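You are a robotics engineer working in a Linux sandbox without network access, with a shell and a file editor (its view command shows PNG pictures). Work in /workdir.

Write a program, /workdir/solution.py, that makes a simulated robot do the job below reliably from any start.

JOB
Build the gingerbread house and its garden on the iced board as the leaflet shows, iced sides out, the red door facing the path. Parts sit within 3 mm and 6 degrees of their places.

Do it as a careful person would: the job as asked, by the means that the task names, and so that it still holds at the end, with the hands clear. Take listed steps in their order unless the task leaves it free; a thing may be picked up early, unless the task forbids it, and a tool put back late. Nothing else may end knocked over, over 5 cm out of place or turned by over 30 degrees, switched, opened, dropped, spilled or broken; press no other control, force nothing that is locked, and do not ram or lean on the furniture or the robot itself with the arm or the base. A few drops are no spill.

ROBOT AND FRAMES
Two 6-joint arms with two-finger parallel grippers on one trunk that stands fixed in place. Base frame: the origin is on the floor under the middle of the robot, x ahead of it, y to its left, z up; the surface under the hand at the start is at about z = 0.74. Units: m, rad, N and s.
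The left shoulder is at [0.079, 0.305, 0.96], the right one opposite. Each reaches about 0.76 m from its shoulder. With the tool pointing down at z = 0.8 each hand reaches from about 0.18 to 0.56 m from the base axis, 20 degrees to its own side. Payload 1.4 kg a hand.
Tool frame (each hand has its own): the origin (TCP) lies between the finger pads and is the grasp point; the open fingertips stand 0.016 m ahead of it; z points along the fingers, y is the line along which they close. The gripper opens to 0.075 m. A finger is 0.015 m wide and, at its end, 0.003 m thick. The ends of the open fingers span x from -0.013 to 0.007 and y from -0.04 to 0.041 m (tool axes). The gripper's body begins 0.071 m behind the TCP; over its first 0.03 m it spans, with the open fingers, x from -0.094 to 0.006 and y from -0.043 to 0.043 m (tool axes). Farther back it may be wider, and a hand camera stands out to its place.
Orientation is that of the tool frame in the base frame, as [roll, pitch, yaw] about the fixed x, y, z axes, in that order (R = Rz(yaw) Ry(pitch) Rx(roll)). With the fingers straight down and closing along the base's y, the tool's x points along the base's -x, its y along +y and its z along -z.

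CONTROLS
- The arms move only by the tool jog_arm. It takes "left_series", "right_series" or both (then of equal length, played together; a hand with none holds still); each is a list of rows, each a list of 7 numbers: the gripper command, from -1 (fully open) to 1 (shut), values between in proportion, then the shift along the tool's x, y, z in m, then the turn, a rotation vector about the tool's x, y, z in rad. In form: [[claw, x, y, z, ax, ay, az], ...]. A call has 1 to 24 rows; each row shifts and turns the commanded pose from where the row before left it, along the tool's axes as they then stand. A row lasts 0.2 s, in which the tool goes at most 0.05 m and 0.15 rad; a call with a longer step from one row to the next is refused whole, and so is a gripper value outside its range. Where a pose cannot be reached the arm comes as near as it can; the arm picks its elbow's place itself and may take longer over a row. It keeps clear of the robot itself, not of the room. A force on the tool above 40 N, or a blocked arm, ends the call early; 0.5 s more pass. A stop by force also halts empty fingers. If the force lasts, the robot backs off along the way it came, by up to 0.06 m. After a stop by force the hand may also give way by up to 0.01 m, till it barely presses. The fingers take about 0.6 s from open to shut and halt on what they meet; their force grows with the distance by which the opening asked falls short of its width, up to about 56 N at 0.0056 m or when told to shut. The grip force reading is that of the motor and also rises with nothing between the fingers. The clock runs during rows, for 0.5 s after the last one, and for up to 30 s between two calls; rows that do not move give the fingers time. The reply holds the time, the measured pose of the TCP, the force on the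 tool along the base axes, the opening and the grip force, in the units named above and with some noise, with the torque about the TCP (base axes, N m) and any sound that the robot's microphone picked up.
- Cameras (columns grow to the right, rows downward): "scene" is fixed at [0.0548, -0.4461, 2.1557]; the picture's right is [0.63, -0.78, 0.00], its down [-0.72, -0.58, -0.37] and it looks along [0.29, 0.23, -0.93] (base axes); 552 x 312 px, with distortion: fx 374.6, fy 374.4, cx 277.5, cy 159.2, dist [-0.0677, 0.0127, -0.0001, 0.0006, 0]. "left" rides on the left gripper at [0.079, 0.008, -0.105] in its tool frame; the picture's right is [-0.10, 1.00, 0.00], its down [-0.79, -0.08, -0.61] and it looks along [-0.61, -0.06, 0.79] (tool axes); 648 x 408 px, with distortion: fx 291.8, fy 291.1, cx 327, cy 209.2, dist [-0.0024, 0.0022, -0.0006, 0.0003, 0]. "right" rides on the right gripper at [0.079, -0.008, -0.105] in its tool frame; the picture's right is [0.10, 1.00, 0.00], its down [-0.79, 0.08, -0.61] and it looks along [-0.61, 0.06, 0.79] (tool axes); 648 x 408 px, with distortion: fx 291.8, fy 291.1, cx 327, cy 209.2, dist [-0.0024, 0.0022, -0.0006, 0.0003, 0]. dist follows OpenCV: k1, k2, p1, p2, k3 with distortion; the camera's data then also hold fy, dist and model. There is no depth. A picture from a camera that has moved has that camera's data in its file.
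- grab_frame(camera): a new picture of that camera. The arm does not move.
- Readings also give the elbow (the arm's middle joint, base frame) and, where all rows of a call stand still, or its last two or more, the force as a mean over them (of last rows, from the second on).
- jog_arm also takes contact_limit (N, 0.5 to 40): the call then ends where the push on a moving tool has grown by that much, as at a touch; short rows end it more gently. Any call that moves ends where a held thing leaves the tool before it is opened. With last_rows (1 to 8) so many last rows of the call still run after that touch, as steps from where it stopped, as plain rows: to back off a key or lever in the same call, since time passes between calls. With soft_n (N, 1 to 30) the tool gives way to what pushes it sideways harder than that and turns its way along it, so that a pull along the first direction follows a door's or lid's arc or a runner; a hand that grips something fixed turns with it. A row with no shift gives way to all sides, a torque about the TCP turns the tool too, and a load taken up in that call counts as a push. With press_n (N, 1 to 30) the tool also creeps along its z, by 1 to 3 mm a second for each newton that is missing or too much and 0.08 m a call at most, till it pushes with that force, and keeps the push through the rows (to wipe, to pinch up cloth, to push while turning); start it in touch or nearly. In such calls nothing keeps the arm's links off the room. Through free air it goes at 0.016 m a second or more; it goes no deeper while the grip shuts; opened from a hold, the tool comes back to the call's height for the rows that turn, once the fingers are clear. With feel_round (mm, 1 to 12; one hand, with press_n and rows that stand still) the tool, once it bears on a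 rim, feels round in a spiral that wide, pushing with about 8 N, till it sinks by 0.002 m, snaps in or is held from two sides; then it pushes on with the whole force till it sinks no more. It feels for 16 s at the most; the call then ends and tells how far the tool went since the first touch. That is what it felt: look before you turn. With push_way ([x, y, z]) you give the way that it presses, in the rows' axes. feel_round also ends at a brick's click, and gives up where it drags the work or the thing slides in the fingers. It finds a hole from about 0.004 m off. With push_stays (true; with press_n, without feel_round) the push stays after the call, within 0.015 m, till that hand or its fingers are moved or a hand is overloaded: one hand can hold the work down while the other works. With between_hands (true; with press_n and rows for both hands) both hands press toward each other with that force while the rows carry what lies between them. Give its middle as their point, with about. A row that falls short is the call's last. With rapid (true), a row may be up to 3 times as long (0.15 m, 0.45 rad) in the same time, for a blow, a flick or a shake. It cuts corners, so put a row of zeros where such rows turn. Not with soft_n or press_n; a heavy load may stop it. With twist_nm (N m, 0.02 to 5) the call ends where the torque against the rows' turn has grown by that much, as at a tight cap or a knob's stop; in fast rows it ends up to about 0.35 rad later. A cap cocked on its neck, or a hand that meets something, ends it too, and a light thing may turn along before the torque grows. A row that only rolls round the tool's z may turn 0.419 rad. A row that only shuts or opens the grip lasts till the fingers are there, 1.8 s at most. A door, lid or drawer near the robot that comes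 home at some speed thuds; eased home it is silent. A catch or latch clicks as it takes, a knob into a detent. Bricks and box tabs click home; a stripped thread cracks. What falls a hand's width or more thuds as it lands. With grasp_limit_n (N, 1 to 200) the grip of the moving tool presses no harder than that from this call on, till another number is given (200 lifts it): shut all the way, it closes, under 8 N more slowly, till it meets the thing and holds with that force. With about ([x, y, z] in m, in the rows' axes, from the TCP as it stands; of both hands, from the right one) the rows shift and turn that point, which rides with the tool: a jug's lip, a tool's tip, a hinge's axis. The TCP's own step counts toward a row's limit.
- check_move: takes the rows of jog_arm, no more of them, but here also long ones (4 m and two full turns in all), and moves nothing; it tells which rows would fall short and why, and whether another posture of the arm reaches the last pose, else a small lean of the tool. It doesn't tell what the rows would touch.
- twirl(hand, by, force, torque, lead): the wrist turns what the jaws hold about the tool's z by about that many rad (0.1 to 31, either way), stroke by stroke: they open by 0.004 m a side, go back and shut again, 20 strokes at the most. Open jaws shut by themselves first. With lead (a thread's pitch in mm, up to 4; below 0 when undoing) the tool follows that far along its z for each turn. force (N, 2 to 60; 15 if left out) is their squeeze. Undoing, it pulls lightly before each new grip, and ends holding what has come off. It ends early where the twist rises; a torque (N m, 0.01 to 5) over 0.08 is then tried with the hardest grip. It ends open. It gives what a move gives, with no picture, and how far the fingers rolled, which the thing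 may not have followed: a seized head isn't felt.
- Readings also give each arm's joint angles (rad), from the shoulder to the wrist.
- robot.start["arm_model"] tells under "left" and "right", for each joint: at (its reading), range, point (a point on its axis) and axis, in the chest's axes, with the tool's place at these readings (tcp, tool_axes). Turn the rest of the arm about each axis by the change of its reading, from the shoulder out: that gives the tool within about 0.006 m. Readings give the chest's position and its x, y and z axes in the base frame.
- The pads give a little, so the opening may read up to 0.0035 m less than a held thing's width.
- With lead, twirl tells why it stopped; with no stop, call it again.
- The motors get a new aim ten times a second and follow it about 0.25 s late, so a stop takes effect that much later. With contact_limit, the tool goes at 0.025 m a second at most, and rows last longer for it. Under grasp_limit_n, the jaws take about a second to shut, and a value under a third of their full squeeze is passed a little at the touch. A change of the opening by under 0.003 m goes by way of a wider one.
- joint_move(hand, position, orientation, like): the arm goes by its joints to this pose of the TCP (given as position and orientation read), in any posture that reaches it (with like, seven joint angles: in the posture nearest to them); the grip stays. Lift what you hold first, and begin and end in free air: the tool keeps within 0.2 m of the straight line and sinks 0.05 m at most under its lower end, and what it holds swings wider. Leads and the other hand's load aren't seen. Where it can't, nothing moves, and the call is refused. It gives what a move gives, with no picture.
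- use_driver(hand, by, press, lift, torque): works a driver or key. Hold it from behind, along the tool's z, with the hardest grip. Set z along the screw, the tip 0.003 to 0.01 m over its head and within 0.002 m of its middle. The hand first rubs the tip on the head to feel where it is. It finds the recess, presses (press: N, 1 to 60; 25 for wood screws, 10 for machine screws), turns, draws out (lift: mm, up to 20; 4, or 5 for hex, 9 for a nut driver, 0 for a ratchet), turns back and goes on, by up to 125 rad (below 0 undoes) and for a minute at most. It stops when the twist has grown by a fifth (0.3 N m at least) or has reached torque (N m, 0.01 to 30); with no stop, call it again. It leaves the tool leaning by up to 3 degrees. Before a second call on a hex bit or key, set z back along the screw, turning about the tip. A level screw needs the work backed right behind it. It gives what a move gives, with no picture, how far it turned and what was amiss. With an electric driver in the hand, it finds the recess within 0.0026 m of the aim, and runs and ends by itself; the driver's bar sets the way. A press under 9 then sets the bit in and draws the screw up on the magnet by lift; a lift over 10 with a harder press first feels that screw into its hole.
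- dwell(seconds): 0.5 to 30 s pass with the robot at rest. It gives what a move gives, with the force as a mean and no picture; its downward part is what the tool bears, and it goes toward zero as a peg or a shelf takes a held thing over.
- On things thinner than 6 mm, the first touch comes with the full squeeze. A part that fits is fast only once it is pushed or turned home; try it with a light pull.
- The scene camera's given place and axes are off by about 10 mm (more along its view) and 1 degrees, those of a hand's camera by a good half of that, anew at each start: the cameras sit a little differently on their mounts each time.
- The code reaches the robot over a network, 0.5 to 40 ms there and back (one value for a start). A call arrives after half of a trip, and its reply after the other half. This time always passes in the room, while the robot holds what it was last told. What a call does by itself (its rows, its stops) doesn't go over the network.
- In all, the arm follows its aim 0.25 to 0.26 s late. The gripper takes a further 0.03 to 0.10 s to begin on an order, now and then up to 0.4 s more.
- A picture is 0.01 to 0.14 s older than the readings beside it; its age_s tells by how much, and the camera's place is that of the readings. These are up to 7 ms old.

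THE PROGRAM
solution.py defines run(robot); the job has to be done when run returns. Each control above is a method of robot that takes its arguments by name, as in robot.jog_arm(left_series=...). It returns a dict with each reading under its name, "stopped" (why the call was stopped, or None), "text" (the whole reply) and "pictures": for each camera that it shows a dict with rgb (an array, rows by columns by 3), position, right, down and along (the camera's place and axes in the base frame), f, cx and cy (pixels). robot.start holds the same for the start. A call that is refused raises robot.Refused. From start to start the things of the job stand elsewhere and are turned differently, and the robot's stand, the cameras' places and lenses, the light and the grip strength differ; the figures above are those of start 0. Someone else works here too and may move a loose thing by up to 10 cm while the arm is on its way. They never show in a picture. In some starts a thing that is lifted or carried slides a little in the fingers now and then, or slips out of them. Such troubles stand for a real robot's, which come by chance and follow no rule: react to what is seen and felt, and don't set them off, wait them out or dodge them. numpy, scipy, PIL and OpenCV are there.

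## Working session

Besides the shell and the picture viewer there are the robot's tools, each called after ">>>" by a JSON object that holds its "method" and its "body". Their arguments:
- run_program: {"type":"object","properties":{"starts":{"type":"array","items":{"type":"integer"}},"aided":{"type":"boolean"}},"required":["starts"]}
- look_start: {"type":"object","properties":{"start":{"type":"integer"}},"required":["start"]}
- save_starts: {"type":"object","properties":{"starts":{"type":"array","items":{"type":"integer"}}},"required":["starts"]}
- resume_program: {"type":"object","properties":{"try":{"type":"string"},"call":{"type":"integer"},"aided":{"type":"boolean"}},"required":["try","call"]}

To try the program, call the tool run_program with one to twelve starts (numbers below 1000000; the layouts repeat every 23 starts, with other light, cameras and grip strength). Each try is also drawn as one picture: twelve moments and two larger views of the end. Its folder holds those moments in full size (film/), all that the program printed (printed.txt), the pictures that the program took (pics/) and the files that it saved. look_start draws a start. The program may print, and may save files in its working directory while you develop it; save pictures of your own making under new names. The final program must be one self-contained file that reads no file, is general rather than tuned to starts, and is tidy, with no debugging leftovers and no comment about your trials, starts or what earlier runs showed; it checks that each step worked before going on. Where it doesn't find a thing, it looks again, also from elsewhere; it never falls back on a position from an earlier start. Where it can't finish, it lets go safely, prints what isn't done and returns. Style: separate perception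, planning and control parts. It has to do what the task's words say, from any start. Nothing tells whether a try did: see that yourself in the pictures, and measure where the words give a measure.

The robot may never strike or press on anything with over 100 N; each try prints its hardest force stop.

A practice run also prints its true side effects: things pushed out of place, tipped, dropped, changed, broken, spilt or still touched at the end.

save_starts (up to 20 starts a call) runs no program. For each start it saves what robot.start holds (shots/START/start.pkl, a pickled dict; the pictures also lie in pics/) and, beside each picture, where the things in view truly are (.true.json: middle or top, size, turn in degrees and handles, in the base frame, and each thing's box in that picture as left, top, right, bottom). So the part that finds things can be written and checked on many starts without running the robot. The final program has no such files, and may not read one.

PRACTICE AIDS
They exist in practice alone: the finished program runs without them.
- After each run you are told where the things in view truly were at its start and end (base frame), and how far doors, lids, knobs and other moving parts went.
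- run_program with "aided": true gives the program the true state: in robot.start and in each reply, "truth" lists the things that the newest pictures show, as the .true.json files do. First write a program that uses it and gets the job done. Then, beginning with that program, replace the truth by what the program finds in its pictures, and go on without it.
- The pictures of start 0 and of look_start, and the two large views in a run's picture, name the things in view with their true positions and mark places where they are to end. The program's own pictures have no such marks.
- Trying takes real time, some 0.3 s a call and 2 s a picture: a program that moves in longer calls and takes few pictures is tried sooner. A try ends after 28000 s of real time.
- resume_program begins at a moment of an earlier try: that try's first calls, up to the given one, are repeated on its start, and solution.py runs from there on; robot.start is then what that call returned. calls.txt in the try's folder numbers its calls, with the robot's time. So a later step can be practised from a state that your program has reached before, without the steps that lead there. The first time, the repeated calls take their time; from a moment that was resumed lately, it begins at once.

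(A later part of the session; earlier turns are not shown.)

```bash
cd /workdir && cat src/40_vision.py
```

```text
# ============================================================================
# Perception: draw the model, and move it until its edges meet the picture's
# ============================================================================

NEAR = 0.01
HIDDEN = list(PAINT).index("hidden")
TABLE = list(PAINT).index("table")
COLOURS = np.array(list(PAINT.values()), np.float32)


def spread(counts):
    """For runs of the given lengths: each item's run, and its place in it."""
    run = np.repeat(np.arange(len(counts)), counts)
    return run, np.arange(len(run)) - (np.cumsum(counts) - counts)[run]


def clip_near(starts, ends, owners):
    """Cut the faces' edges off at the camera's near plane."""
    keep = (starts[:, 2] > NEAR) | (ends[:, 2] > NEAR)
    starts, ends, owners = starts[keep], ends[keep], owners[keep]
    swap = (starts[:, 2] <= NEAR)[:, None]
    starts, ends = np.where(swap, ends, starts), np.where(swap, starts, ends)
    cut = np.flatnonzero(ends[:, 2] <= NEAR)
    if len(cut) == 0:
        return starts, ends, owners
    a, b = starts[cut], ends[cut]
    ends[cut] = a + (b - a) * ((NEAR - a[:, 2]) / (b[:, 2] - a[:, 2]))[:, None]
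    anchor = np.zeros((owners.max() + 1, 3))
    anchor[owners[cut]] = ends[cut]
    return np.r_[starts, ends[cut]], np.r_[ends, anchor[owners[cut]]], np.r_[owners, owners[cut]]


def rasterise(starts, ends, owners, planes, lens, size):
    """Index of the nearest face at each pixel; face 0 is the backdrop."""
    width, height = size
    starts, ends, owners = clip_near(starts, ends, owners)
    a, b = (p[:, :2] / p[:, 2:] * lens[:2] + lens[2:] for p in (starts, ends))
    top = np.clip(np.ceil(np.minimum(a[:, 1], b[:, 1])), 0, height).astype(int)
    bottom = np.clip(np.ceil(np.maximum(a[:, 1], b[:, 1])), 0, height).astype(int)
    edge, step = spread(bottom - top)
    row, a, b = top[edge] + step, a[edge], b[edge]
    cross = a[:, 0] + (row - a[:, 1]) / (b[:, 1] - a[:, 1]) * (b[:, 0] - a[:, 0])
    column = np.clip(np.ceil(cross), 0, width).astype(np.int64)
    order = np.sort((owners[edge].astype(np.int64) << 24) | (row << 12) | column)
    face, row, left = order[::2] >> 24, (order[::2] >> 12) & 4095, order[::2] & 4095
    length = (order[1::2] & 4095) - left
    plane = planes[face]
    nearness = (plane[:, 0] * (left - lens[2]) / lens[0]
                + plane[:, 1] * (row - lens[3]) / lens[1] + plane[:, 2])
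    first = ((np.clip(nearness, 0, 200) * 2 ** 30).astype(np.int64) << 16) | face
    slope = (np.clip(plane[:, 0] / lens[0], -200, 200) * 2 ** 30).astype(np.int64) << 16
    before = np.cumsum(length) - length
    count = np.arange(length.sum())
    keys = np.repeat(first - slope * before, length) + np.repeat(slope, length) * count
    buffer = np.zeros(width * height, np.int64)
    np.maximum.at(buffer, np.repeat(row * width + left - before, length) + count, keys)
    return (buffer & 65535).astype(np.int32).reshape(height, width)


def scaled_lens(lens, scale):
    return np.r_[lens[:2] * scale, (lens[2:] + 0.5) * scale - 0.5]


class Drawing:
    """The bodies as a camera would see them, drawn at twice the resolution."""

    def __init__(self, view, shrink):
        to_camera = inverse(view.camera.pose)
        self.lens = scaled_lens(view.lens, 1 / shrink)
        self.size = (view.size[0] // shrink, view.size[1] // shrink)
        up = to_camera[:3, 2]
        planes = [[up / (up @ apply(to_camera, (0, 0, TABLE_Z)))]]
        paints, bodies, rises = [[TABLE]], [[-1]], [[1.0]]
        starts, ends, owners, total = [], [], [], 1
        for index, body in enumerate(view.bodies):
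            shape, pose = body.shape, to_camera @ body.pose
            normals = shape.normals @ pose[:3, :3].T
            reach = np.sum(normals * apply(pose, shape.centres), axis=1)
            shown = (reach < -1e-5)[shape.owners]
            starts.append(apply(pose, shape.starts[shown]))
            ends.append(apply(pose, shape.ends[shown]))
            owners.append(shape.owners[shown] + total)
            planes.append(normals / np.minimum(reach, -1e-5)[:, None])
            paints.append(shape.paints)
            bodies.append(np.full(len(reach), index))
            rises.append(normals @ up)
            total += len(reach)
        self.planes, self.paints, self.bodies, self.rises = map(
            np.concatenate, (planes, paints, bodies, rises))
        self.faces = rasterise(
            *map(np.concatenate, (starts, ends, owners)), self.planes,
            scaled_lens(self.lens, 2), (2 * self.size[0], 2 * self.size[1]))

    def paint(self, photo, learn):
        """Colour the faces; with learn, as their insides look in the photo."""
        light = np.interp(self.rises, (-1, 0, 1), (0.35, 0.62, 1.0))
        colours = COLOURS[self.paints] * light[:, None]
        if learn:
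            faces = self.faces.astype(np.float32)
            kernel = np.ones((7, 7), np.uint8)
            inside = (cv2.erode(faces, kernel) == cv2.dilate(faces, kernel))[::2, ::2]
            face, seen = self.faces[::2, ::2][inside], photo[inside]
            area = np.bincount(face, minlength=len(colours))[:, None]
            sums = np.stack([np.bincount(face, seen[:, c], len(colours)) for c in range(3)], 1)
            weight = np.sqrt(area) * (self.paints != HIDDEN)[:, None]
            gain = (((sums / np.maximum(area, 1) * weight).sum(axis=0) + 1)
                    / ((colours * weight).sum(axis=0) + 1))
            self.gain = np.clip(gain, 0.5, 1.6)
            colours = colours * self.gain
            trust = np.where(np.abs(sums - area * colours).max(axis=1, keepdims=True)
                             < 90 * area, 1.0, 0.0)
            colours = (sums * trust + 4 * colours) / (area * trust + 4)
        picture = colours.astype(np.float32)[self.faces]
        return cv2.resize(picture, self.size, interpolation=cv2.INTER_AREA)

    def rays(self):
        """Each pixel's line of sight, and the inverse depth of what it meets."""
        grid = np.stack(np.meshgrid(*map(np.arange, self.size)), axis=-1) - 0.25
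        rays = np.dstack([(grid - self.lens[2:]) / self.lens[:2], np.ones(grid.shape[:2])])
        return rays, np.sum(rays * self.planes[self.faces[::2, ::2]], axis=2)

    def nearest_face(self, pixels, normals):
        """The face in front at each edge pixel, and its point in the camera's axes."""
        rays = np.c_[(pixels - self.lens[2:]) / self.lens[:2], np.ones(len(pixels))]
        best, face = np.full(len(pixels), 0.2), np.zeros(len(pixels), int)
        for side in (-1.0, 0.0, 1.0):
            fine = np.rint((pixels + side * normals) * 2 + 0.5).astype(int)
            here = self.faces[fine[:, 1], fine[:, 0]]
            nearness = np.sum(self.planes[here] * (rays + np.c_[
                side * normals / self.lens[:2], np.zeros(len(pixels))]), axis=1)
            closer = (nearness > best) & (here > 0)
            best, face = np.where(closer, nearness, best), np.where(closer, here, face)
        return face, rays / best[:, None]


class View:
    """A picture freed of distortion, with its camera and the bodies it may show."""

    def __init__(self, picture, camera, bodies):
        self.camera, self.bodies = camera, list(bodies)
        self.lens = np.array([picture["f"], picture.get("fy", picture["f"]),
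                              picture["cx"], picture["cy"]], float)
        fx, fy, cx, cy = self.lens
        matrix = np.array([[fx, 0, cx], [0, fy, cy], [0, 0, 1]])
        rgb = np.asarray(picture["rgb"], np.float32)
        self.size = (rgb.shape[1], rgb.shape[0])
        maps = cv2.initUndistortRectifyMap(
            matrix, np.asarray(picture.get("dist", np.zeros(5)), float), None, matrix,
            self.size, cv2.CV_32FC1)
        self.photo = cv2.remap(rgb, *maps, cv2.INTER_CUBIC, borderMode=cv2.BORDER_REPLICATE)

    def but(self, **changes):
        view = copy.copy(self)
        vars(view).update(changes)
        return view

    def shrunk(self, shrink):
        size = (self.size[0] // shrink, self.size[1] // shrink)
        return cv2.resize(self.photo[:size[1] * shrink, :size[0] * shrink], size,
                          interpolation=cv2.INTER_AREA)

    def project(self, points):
        seen = apply(inverse(self.camera.pose), points)
        return seen[..., :2] / np.maximum(seen[..., 2:], NEAR) * self.lens[:2] + self.lens[2:]


def edge_pixels(picture, allowed):
    """Ridge pixels of the colour gradient, thinned out, with their normals."""
    gx, gy = (cv2.Sobel(picture, cv2.CV_32F, dx, 1 - dx, scale=0.125) for dx in (1, 0))
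    xx, xy, yy = (cv2.transform(g, np.ones((1, 3))) for g in (gx * gx, gx * gy, gy * gy))
    strength = np.sqrt(xx + yy)
    rows, columns = np.nonzero((strength > 7) & allowed)
    xx, xy, yy = (cv2.blur(g, (3, 3))[rows, columns] for g in (xx, xy, yy))
    angle = 0.5 * np.arctan2(2 * xy, xx - yy)
    normals = np.c_[np.cos(angle), np.sin(angle)]
    dx, dy = np.rint(normals).astype(int).T
    here = strength[rows, columns]
    keep = ((here >= strength[rows + dy, columns + dx]) & (here > strength[rows - dy, columns - dx])
            & (np.hypot(xx - yy, 2 * xy) > 0.6 * (xx + yy)))
    rows, columns, normals = rows[keep], columns[keep], normals[keep]
    pick = np.unique((rows // 3) * 1000 + columns // 3, return_index=True)[1]
    return np.c_[columns[pick], rows[pick]].astype(float), normals[pick]


def unshaded(picture):
    """Shadows change brightness but not hue, so brightness is made to count less."""
    return cv2.transform(np.log(np.maximum(picture, 0) + 30), 260 * (np.eye(3) - 0.2))


def slopes(picture, pixels, normals, reach):
    """Colour gradient along each normal, in steps of half a pixel."""
    along = np.arange(-2 * reach - 1, 2 * reach + 2) / 2
    total = 0
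    for side in (-0.8, 0.8):
        base = pixels + side * normals[:, ::-1] * (1, -1)
        grid = (base[:, None] + along[None, :, None] * normals[:, None]).astype(np.float32)
        total = total + cv2.remap(picture, grid, None, cv2.INTER_LINEAR,
                                  borderMode=cv2.BORDER_REPLICATE)
    return (total[:, 2:] - total[:, :-2]) / 2


class Edges:
    """Model edges in one view, each with its likeness to the photo along its normal."""

    WINDOW = 3

    def __init__(self, view, wanted, shrink, reach=0, learn=False):
        drawing, photo = Drawing(view, shrink), view.shrunk(shrink) if reach else None
        model = cv2.GaussianBlur(drawing.paint(photo, learn), (0, 0), 0.9)
        is_wanted = np.array([body in wanted for body in view.bodies] + [False])
        coarse = drawing.faces[::2, ::2]
        allowed = cv2.dilate(is_wanted[drawing.bodies][coarse].astype(np.uint8), np.ones((3, 3))) > 0
        allowed &= cv2.dilate((drawing.paints == HIDDEN)[coarse].astype(np.uint8), np.ones((7, 7))) == 0
        allowed[:4], allowed[-4:], allowed[:, :4], allowed[:, -4:] = False, False, False, False
        pixels, normals = edge_pixels(model, allowed)
        face, points = drawing.nearest_face(pixels, normals)
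        keep = is_wanted[drawing.bodies[face]]
        self.view, self.shrink, self.reach, self.lens = view, shrink, reach, drawing.lens
        self.pixels, self.normals, self.points = pixels[keep], normals[keep], points[keep]
        self.bodies = drawing.bodies[face[keep]]
        self.likeness = np.zeros((0, 4 * reach + 1))
        if len(self.pixels) and reach:
            self.likeness = self.compare(unshaded(model), unshaded(cv2.GaussianBlur(photo, (0, 0), 0.6)))

    def compare(self, model, photo):
        pattern = slopes(model, self.pixels, self.normals, self.WINDOW)
        seen = slopes(photo, self.pixels, self.normals, self.WINDOW + self.reach)
        taper = np.hanning(pattern.shape[1] + 4)[2:-2].astype(np.float32)
        windows = np.lib.stride_tricks.sliding_window_view
        product = np.einsum("nsck,nkc->ns", windows(seen, len(taper), axis=1),
                            pattern * taper[:, None])
        own = (np.sum(pattern ** 2, axis=2) @ taper)[:, None]
        other = windows(np.sum(seen ** 2, axis=2), len(taper), axis=1) @ taper
        return product / np.sqrt(own * (other + 0.06 * own + 20) + 1e-6)

    def pull(self, pose):
        """Shift of each edge along its normal, if it were nudged along with this frame."""
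        x, y, z = self.points.T
        nx, ny = (self.normals * self.lens[:2]).T
        to_frame = inverse(pose) @ self.view.camera.pose
        force = np.c_[nx / z, ny / z, -(nx * x + ny * y) / z ** 2] @ to_frame[:3, :3].T
        return np.c_[force, np.cross(apply(to_frame, self.points), force)]

    def jacobian(self, free):
        """Shift of each edge along its normal for a nudge of each free body."""
        columns = []
        for body in free:
            carried = np.array([other.rides_on(body) for other in self.view.bodies], float)
            sign = carried[self.bodies] - self.view.camera.rides_on(body)
            columns.append(self.pull(body.pose) * sign[:, None])
        return np.hstack(columns)

    def information(self, bodies, pose):
        """What the edges of these bodies tell about a nudge of them all."""
        rows = (self.pull(pose) * np.sqrt(self.worth())[:, None])[self.of(bodies)]
        return rows.T @ rows

    def of(self, bodies):
        return np.array([body in bodies for body in self.view.bodies])[self.bodies]

    def worth(self):
        """Each edge's weight; the many edges of one body share their errors."""
        return 2.0 / (1 + np.bincount(self.bodies)[self.bodies] / 40)

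    def found(self):
        middle = 2 * self.reach
        return self.likeness[:, middle - 2:middle + 3].max(axis=1) > 0.7


class Belief:
    """The joint uncertainty of all that is estimated; each thing holds its own mean."""

    def __init__(self):
        self.slots = {}
        self.covariance = np.zeros((0, 0))

    def rows(self, things):
        return np.concatenate([self.slots[thing] for thing in things])

    def about(self, things):
        rows = self.rows(things)
        return self.covariance[np.ix_(rows, rows)]

    def doubt(self, thing, sigma, pivot=None):
        """Forget what was learnt of a thing and give it this uncertainty."""
        if thing not in self.slots:
            self.slots[thing] = len(self.covariance) + np.arange(len(sigma))
            self.covariance = np.pad(self.covariance, (0, len(sigma)))
        self.covariance[self.slots[thing]] = self.covariance[:, self.slots[thing]] = 0
        self.loosen(thing, sigma, pivot)

    def loosen(self, thing, sigma, pivot=None):
        """Add uncertainty, in the thing's own axes or in those of a pivot's pose."""
        rows, root = self.slots[thing], np.diag(sigma)
        if pivot is not None:
            local = inverse(thing.pose) @ pivot
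            axes = local[:3, :3]
            root = np.block([[axes, np.cross(local[:3, 3], axes.T).T], [0 * axes, axes]]) @ root
        self.covariance[np.ix_(rows, rows)] += root @ root.T

    def predict(self, thing, sources, gain, noise):
< truncated lines 303-322 >
...ovariance)
    root = root @ np.linalg.svd(jacobian @ root, full_matrices=False)[2][:7].T
    soft = cv2.GaussianBlur(cv2.dilate(merit.astype(np.float32), np.ones((1, 3))), (9, 1), 1.6)
    soft = np.pad(soft - 0.7 * soft.mean(axis=1, keepdims=True), ((0, 0), (1, 1)))
    rows = np.arange(len(merit))[:, None]
    best = np.zeros(root.shape[1])
    for scale in (1.0, 1.0, 1.0, 0.5, 0.3, 0.15):
        draws = best + scale * rng.standard_normal((300, len(best)))
        draws[0] = best
        moves = (jacobian @ centre)[:, None] + (jacobian @ root) @ draws.T
        index = np.clip(np.rint(2 * (moves + reach)).astype(int) + 1, 0, soft.shape[1] - 1)
        best = draws[np.argmax(soft[rows, index].sum(axis=0) - 0.5 * np.sum(draws ** 2, axis=1))]
    return centre + root @ best


def solve_step(edge_sets, free, centre, covariance, search):
    """One nudge of all free bodies; returns it with its covariance."""
    information = np.linalg.inv(covariance)
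    jacobian = np.vstack([edges.jacobian(free) for edges in edge_sets])
    likeness = np.vstack([edges.likeness for edges in edge_sets])
    worth = np.concatenate([edges.worth() for edges in edge_sets])
    if len(likeness) < 5:
        return centre, covariance
    reach = edge_sets[0].reach
    merit = np.clip(likeness, 0, 1) ** 3
    step = best_guess(merit, jacobian, centre, covariance, reach) if search else 0 * centre
    before, here, after = likeness[:, :-2], likeness[:, 1:-1], likeness[:, 2:]
    peak = np.where((here > before) & (here >= after) & (here > 0.5), merit[:, 1:-1], 0)
    place = (np.arange(1, likeness.shape[1] - 1) - 2 * reach
             + 0.5 * (after - before) / np.maximum(2 * here - before - after, 1e-6)) / 2
    rows = np.arange(len(likeness))
    for width in (3.0, 2.2, 1.6, 1.2, 1.0, 0.8, 0.8):
        miss = place - (jacobian @ step)[:, None]
        weights = peak / (1 + (miss / width) ** 2) ** 2
        choice = weights.argmax(axis=1)
        weight = weights[rows, choice] * worth
        hessian = information + (jacobian * weight[:, None]).T @ jacobian
        step = np.linalg.solve(hessian, information @ centre
                               + jacobian.T @ (weight * np.where(weight > 0, place[rows, choice], 0)))
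    return step, np.linalg.inv(hessian)


def uncertain(belief, views, wanted):
    """The estimated bodies on which the wanted ones' places in the views depend."""
    ends = list(wanted) + [view.camera for view in views]
    return [thing for thing in belief.slots if any(end.rides_on(thing) for end in ends)]


# Stages of a fit: shrink factor, reach in pixels, search, learn the colours.
ROUGH = ((4, 12, True, False), (2, 6, False, False), (1, 4, False, True), (1, 3, False, True))
NORMAL = ((2, 8, True, False), (1, 4, False, True), (1, 3, False, True))
FINE = ((1, 6, True, True), (1, 3, False, True))


class Fit:
    """The poses at which the wanted bodies match all the views; accept() adopts them."""

    def __init__(self, belief, views, wanted, stages=NORMAL):
        self.belief, self.views = belief, views
        self.free = uncertain(belief, views, wanted)
        means = [body.local for body in self.free]
        for shrink, reach, search, learn in stages:
            self.edges = [Edges(view, wanted, shrink, reach, learn) for view in views]
            centre = np.concatenate([offset(b.local, mean) for b, mean in zip(self.free, means)])
            step, self.covariance = solve_step(
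                self.edges, self.free, centre, belief.about(self.free), search)
            for body, part in zip(self.free, step.reshape(-1, 6)):
                body.move(part)
        self.step = np.concatenate([offset(mean, b.local) for b, mean in zip(self.free, means)])
        for body, mean in zip(self.free, means):
            body.local = mean

    def accept(self):
        self.belief.update(self.free, self.step, self.covariance)

    def finds(self, bodies):
        """Which of the bodies' edges were found: by the hand that holds them, and by others."""
        own, fair = [np.zeros(0, bool)], [np.zeros(0, bool)]
        for edges in self.edges:
            held = all(body.parent is edges.view.camera.parent for body in bodies)
            (own if held else fair).append(edges.found()[edges.of(bodies)])
        return np.concatenate(own), np.concatenate(fair)

    def agreement(self, bodies):
        """Number of the bodies' edges in sight, and the share of them that was found.

        A hand's own camera sees its load only edge-on, so another view counts first."""
        own, fair = self.finds(bodies)
        found = fair if len(fair) >= 40 else np.r_[own, fair]
        return len(found), found.sum() / max(len(found), 1)

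    def merit(self, bodies):
        own, fair = self.finds(bodies)
        return np.sum(fair - 0.4) + 0.5 * np.sum(own - 0.4)


def hues(colours, brightness=0.1):
    red, green, blue = np.moveaxis(np.log(np.maximum(colours, 0) + 25), -1, 0)
    return np.stack([red - green, blue - green, brightness * (red + green)], axis=-1).astype(np.float32)


class Ground:
    """A view spread out over the table, for finding things that lie anywhere on it."""

    LOW, HIGH = np.array([0.1, -0.8]), np.array([0.95, 0.8])

    def __init__(self, view, cell):
        self.view, self.cell = view, cell
        grid = self.grid(self.LOW, self.HIGH)
        pixels = view.project(grid).astype(np.float32)
        free = (Drawing(view, 1).faces[::2, ::2] == 0).astype(np.uint8)
        self.valid = cv2.remap(cv2.erode(free, np.ones((5, 5))), pixels, None,
                               cv2.INTER_NEAREST).astype(np.float32)
        colours = self.features(view.photo, pixels)
        greens = colours[(self.valid > 0) & (colours[..., 0] < -0.12)]
        table = np.median(greens, axis=0) if len(greens) else 0
        self.colours = (colours - table).astype(np.float32) * self.valid[..., None]

    def grid(self, low, high):
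        x, y = np.meshgrid(*(np.arange(a, b, self.cell) for a, b in zip(low, high)))
        return np.stack([x, y, np.full(x.shape, TABLE_Z + 0.015)], axis=-1)

    @staticmethod
    def features(picture, pixels):
        flat = cv2.remap(picture, pixels, None, cv2.INTER_LINEAR, borderMode=cv2.BORDER_REPLICATE)
        return hues(cv2.GaussianBlur(flat, (0, 0), 1.0), 0.2)

    def likeness(self, body, members, radius):
        """For each cell, how like the body in its present turn the things there are."""
        middle, eye = body.pose[:3, 3], self.view.camera.pose[:3, 3]
        along = (middle - eye) / norm(middle - eye)
        right = np.cross(along, (0.01, 0, 1))
        right /= norm(right)
        camera = Body("", local=frame(eye, np.c_[right, np.cross(along, right), along]))
        focus = 45 * norm(middle - eye) / radius
        view = self.view.but(camera=camera, bodies=members, size=(128, 128),
                             lens=np.array([focus, focus, 64, 64]))
        drawing = Drawing(view, 1)
        half = int(radius / self.cell)
        pixels = view.project(self.grid(middle[:2] - half * self.cell,
                                        middle[:2] + (half + 0.5) * self.cell)).astype(np.float32)
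        pattern = self.features(drawing.paint(None, False), pixels)
        pattern -= self.features(np.tile(COLOURS[TABLE], (2, 2, 1)), pixels)
        shape = cv2.remap((drawing.faces[::2, ::2] > 0).astype(np.uint8), pixels, None, cv2.INTER_NEAREST)
        mask = cv2.dilate(shape, np.ones((9, 9))).astype(np.float32)

        def overlap(field, kernel):
            return cv2.filter2D(field, -1, kernel.astype(np.float32), borderType=cv2.BORDER_CONSTANT)

        own = np.sum(pattern ** 2, axis=2)
        product = sum(overlap(self.colours[..., c], pattern[..., c]) for c in range(3))
        return 2 * product / (overlap(np.sum(self.colours ** 2, axis=2), mask)
                              + 0.8 * overlap(self.valid, own) + 0.2 * own.sum() + 1e-6)

    def peaks(self, body, members, radius, yaws, count, within=np.inf):
        """The likeliest poses of the body, turned by one of the yaws and shifted."""
        home, scores = body.local, []
        for yaw in yaws:
            body.local = frame(home[:3, 3], rot((0, 0, yaw)) @ home[:3, :3])
            scores.append(self.likeness(body, members, radius))
        body.local = home
        cells = self.grid(self.LOW, self.HIGH)[..., :2]
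        best = np.where(np.linalg.norm(cells - home[:2, 3], axis=2) < within, np.max(scores, axis=0), 0)
        found = []
        for _ in range(count):
            cell = np.unravel_index(best.argmax(), best.shape)
            yaw = yaws[np.argmax([score[cell] for score in scores])]
            found.append((best[cell], frame(np.r_[cells[cell], home[2, 3]], rot((0, 0, yaw)) @ home[:3, :3])))
            best[np.linalg.norm(cells - cells[cell], axis=2) < 0.6 * radius] = 0
        return found

    def candidates(self, body, members, radius, yaws):
        """Search all the table, then again near each find, from where it looks different."""
        home, found = body.local, []
        for _, pose in self.peaks(body, members, radius, yaws[::2], 3):
            body.local = frame(pose[:3, 3], home[:3, :3])
            found += self.peaks(body, members, radius, yaws, 1, 0.6 * radius)
        body.local = home
        return sorted(found, key=lambda find: -find[0])


@functools.lru_cache(maxsize=None)
def patches(shape):
    """Small patches all over a shape: their middles, their normals times area, their hues."""
    extent, parts = np.ptp(shape.corners, axis=0), []
    cell = min(np.sqrt(extent[0] * extent[2] / 130), 0.006)
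    size = 4 * int(extent.max() / cell + 3)
    for axes in [turn(x=k * 90 * DEG) for k in range(4)] + [turn(y=k * 90 * DEG) for k in (-1, 1)]:
        camera = Body("", local=shifts(shape.middle) @ axes @ shift(z=-2.0))
        drawing = Drawing(types.SimpleNamespace(
            camera=camera, bodies=[Body("", shape)], size=(size, size),
            lens=np.array([8 / cell, 8 / cell, size / 2, size / 2])), 1)
        (rays, nearness), faces = drawing.rays(), drawing.faces[::2, ::2]
        solid = (faces > 0)[..., None]
        fields = np.dstack([rays / np.maximum(nearness, 0.1)[..., None], COLOURS[drawing.paints[faces]], solid])
        sums = (fields * solid).reshape(size // 4, 4, size // 4, 4, 7).mean(axis=(1, 3)).reshape(-1, 7)
        sums = sums[sums[:, 6] > 0.3]
        means = sums / sums[:, 6:]
        parts.append(np.c_[apply(camera.pose, means[:, :3]), np.outer(sums[:, 6], -axes[:3, 2]) * cell ** 2,
                           hues(0.65 * means[:, 3:6])])
    return np.split(np.concatenate(parts).astype(np.float32), 3, axis=1)


class Surprise:
    """What a view shows that the model does not explain, for finding a piece by its colours."""

    SPREAD = 0.16

    def __init__(self, view, piece):
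        view = view.but(bodies=[body for body in view.bodies if body is not piece])
        drawing, photo = Drawing(view, 2), view.shrunk(2)
        model = drawing.paint(photo, True)
        seen, expected = (hues(cv2.GaussianBlur(p, (0, 0), 1.0) / drawing.gain) for p in (photo, model))
        surprise = cv2.erode(self.distance(seen, expected).clip(0, 2.5), np.ones((3, 3)))
        self.rays, nearness = drawing.rays()
        self.fields = np.dstack([seen, surprise, nearness]).astype(np.float32)
        self.to_camera, self.lens = inverse(view.camera.pose), drawing.lens.astype(np.float32)

    def distance(self, hue, other):
        return np.sum((hue - other) ** 2, axis=-1) / self.SPREAD ** 2

    def at(self, points):
        """Hue and surprise at points in the camera's axes, and whether they are in sight."""
        depth = np.maximum(points[..., 2], NEAR)
        u, v = ((points[..., k] / depth * self.lens[k] + self.lens[2 + k] + 0.5).astype(np.int32) for k in (0, 1))
        height, width = self.fields.shape[:2]
        fields = self.fields[v.clip(0, height - 1), u.clip(0, width - 1)]
        in_sight = (u >= 0) & (u < width) & (v >= 0) & (v < height) & (fields[..., 4] * (depth - 0.006) < 1)
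        return fields[..., :3], fields[..., 3], in_sight & (depth > 0.04)

    def blobs(self, shape, count=2):
        """Points on the known things, behind the largest surprises in the colours of a piece."""
        hue, surprise, nearness = np.split(self.fields, (3, 4), axis=2)
        points = apply(inverse(self.to_camera), self.rays / np.maximum(nearness, 0.8))
        on_table = np.all((points > np.r_[Ground.LOW, 0.7]) & (points < np.r_[Ground.HIGH, 0.9]), axis=2)
        unlike = np.min([self.distance(hue, own) for own in patches(shape)[2][::8]], axis=0)
        weights = (on_table * np.maximum(surprise[..., 0] - unlike - 0.7, 0))
        chosen = np.flatnonzero(weights)
        if len(chosen) == 0:
            return []
        points, weights = points.reshape(-1, 3)[chosen], (weights / nearness[..., 0] ** 2).ravel()[chosen]
        seeds, radius, found = points[::len(points) // 300 + 1], 0.5 * np.ptp(shape.corners, axis=0).max(), []
        near = np.linalg.norm(seeds[:, None] - points, axis=2) < radius
        while len(found) < count and weights.any():
            members = near[np.argmax(near @ weights)]
            found.append(np.average(points[members], axis=0, weights=weights[members] + 1e-9))
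            weights = weights * ~members
        return found

    def score(self, shape, poses):
        """For each pose, how much of the surprise a piece there would explain."""
        middles, areas, own = patches(shape)
        poses, scores = (self.to_camera @ poses).astype(np.float32), []
        areas = areas * np.sum(poses[0, :3, 3] ** 2)
        for part in np.array_split(poses, len(poses) // 300 + 1):
            axes = part[:, :3, :3].transpose(0, 2, 1)
            points = middles @ axes + part[:, None, :3, 3]
            facing = np.maximum(-np.sum((areas @ axes) * points, axis=2), 0) / np.sum(points ** 2, axis=2) ** 1.5
            hue, surprise, in_sight = self.at(points)
            scores.append(np.sum(facing * in_sight * (surprise - self.distance(hue, own).clip(0, 4)), axis=1))
        return np.concatenate(scores)


def hunt(surprises, shape, poses, pivot, sigma, count=3):
    """The few poses, near the given ones, at which a piece best explains the surprises."""
    rng = np.random.default_rng(0)
    for scale, keep in ((1.0, 24), (0.6, 12), (0.35, 6), (0.2, count), (0, count)):
        scores = sum(surprise.score(shape, poses) for surprise in surprises)
        corners, best = poses[:, :3, :3] @ shape.corners.T + poses[:, :3, 3:], []
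        while len(best) < keep and np.isfinite(scores).any():
            best.append(scores.argmax())
            scores[np.abs(corners - corners[best[-1]]).max(axis=(1, 2)) < 0.008] = -np.inf
        if scale:
            steps = np.r_[np.zeros((1, 6)), scale * sigma * rng.standard_normal((60, 6))]
            poses = np.concatenate([pivot @ nudges(steps) @ inverse(pivot) @ pose for pose in poses[best]])
    return poses[best]
```

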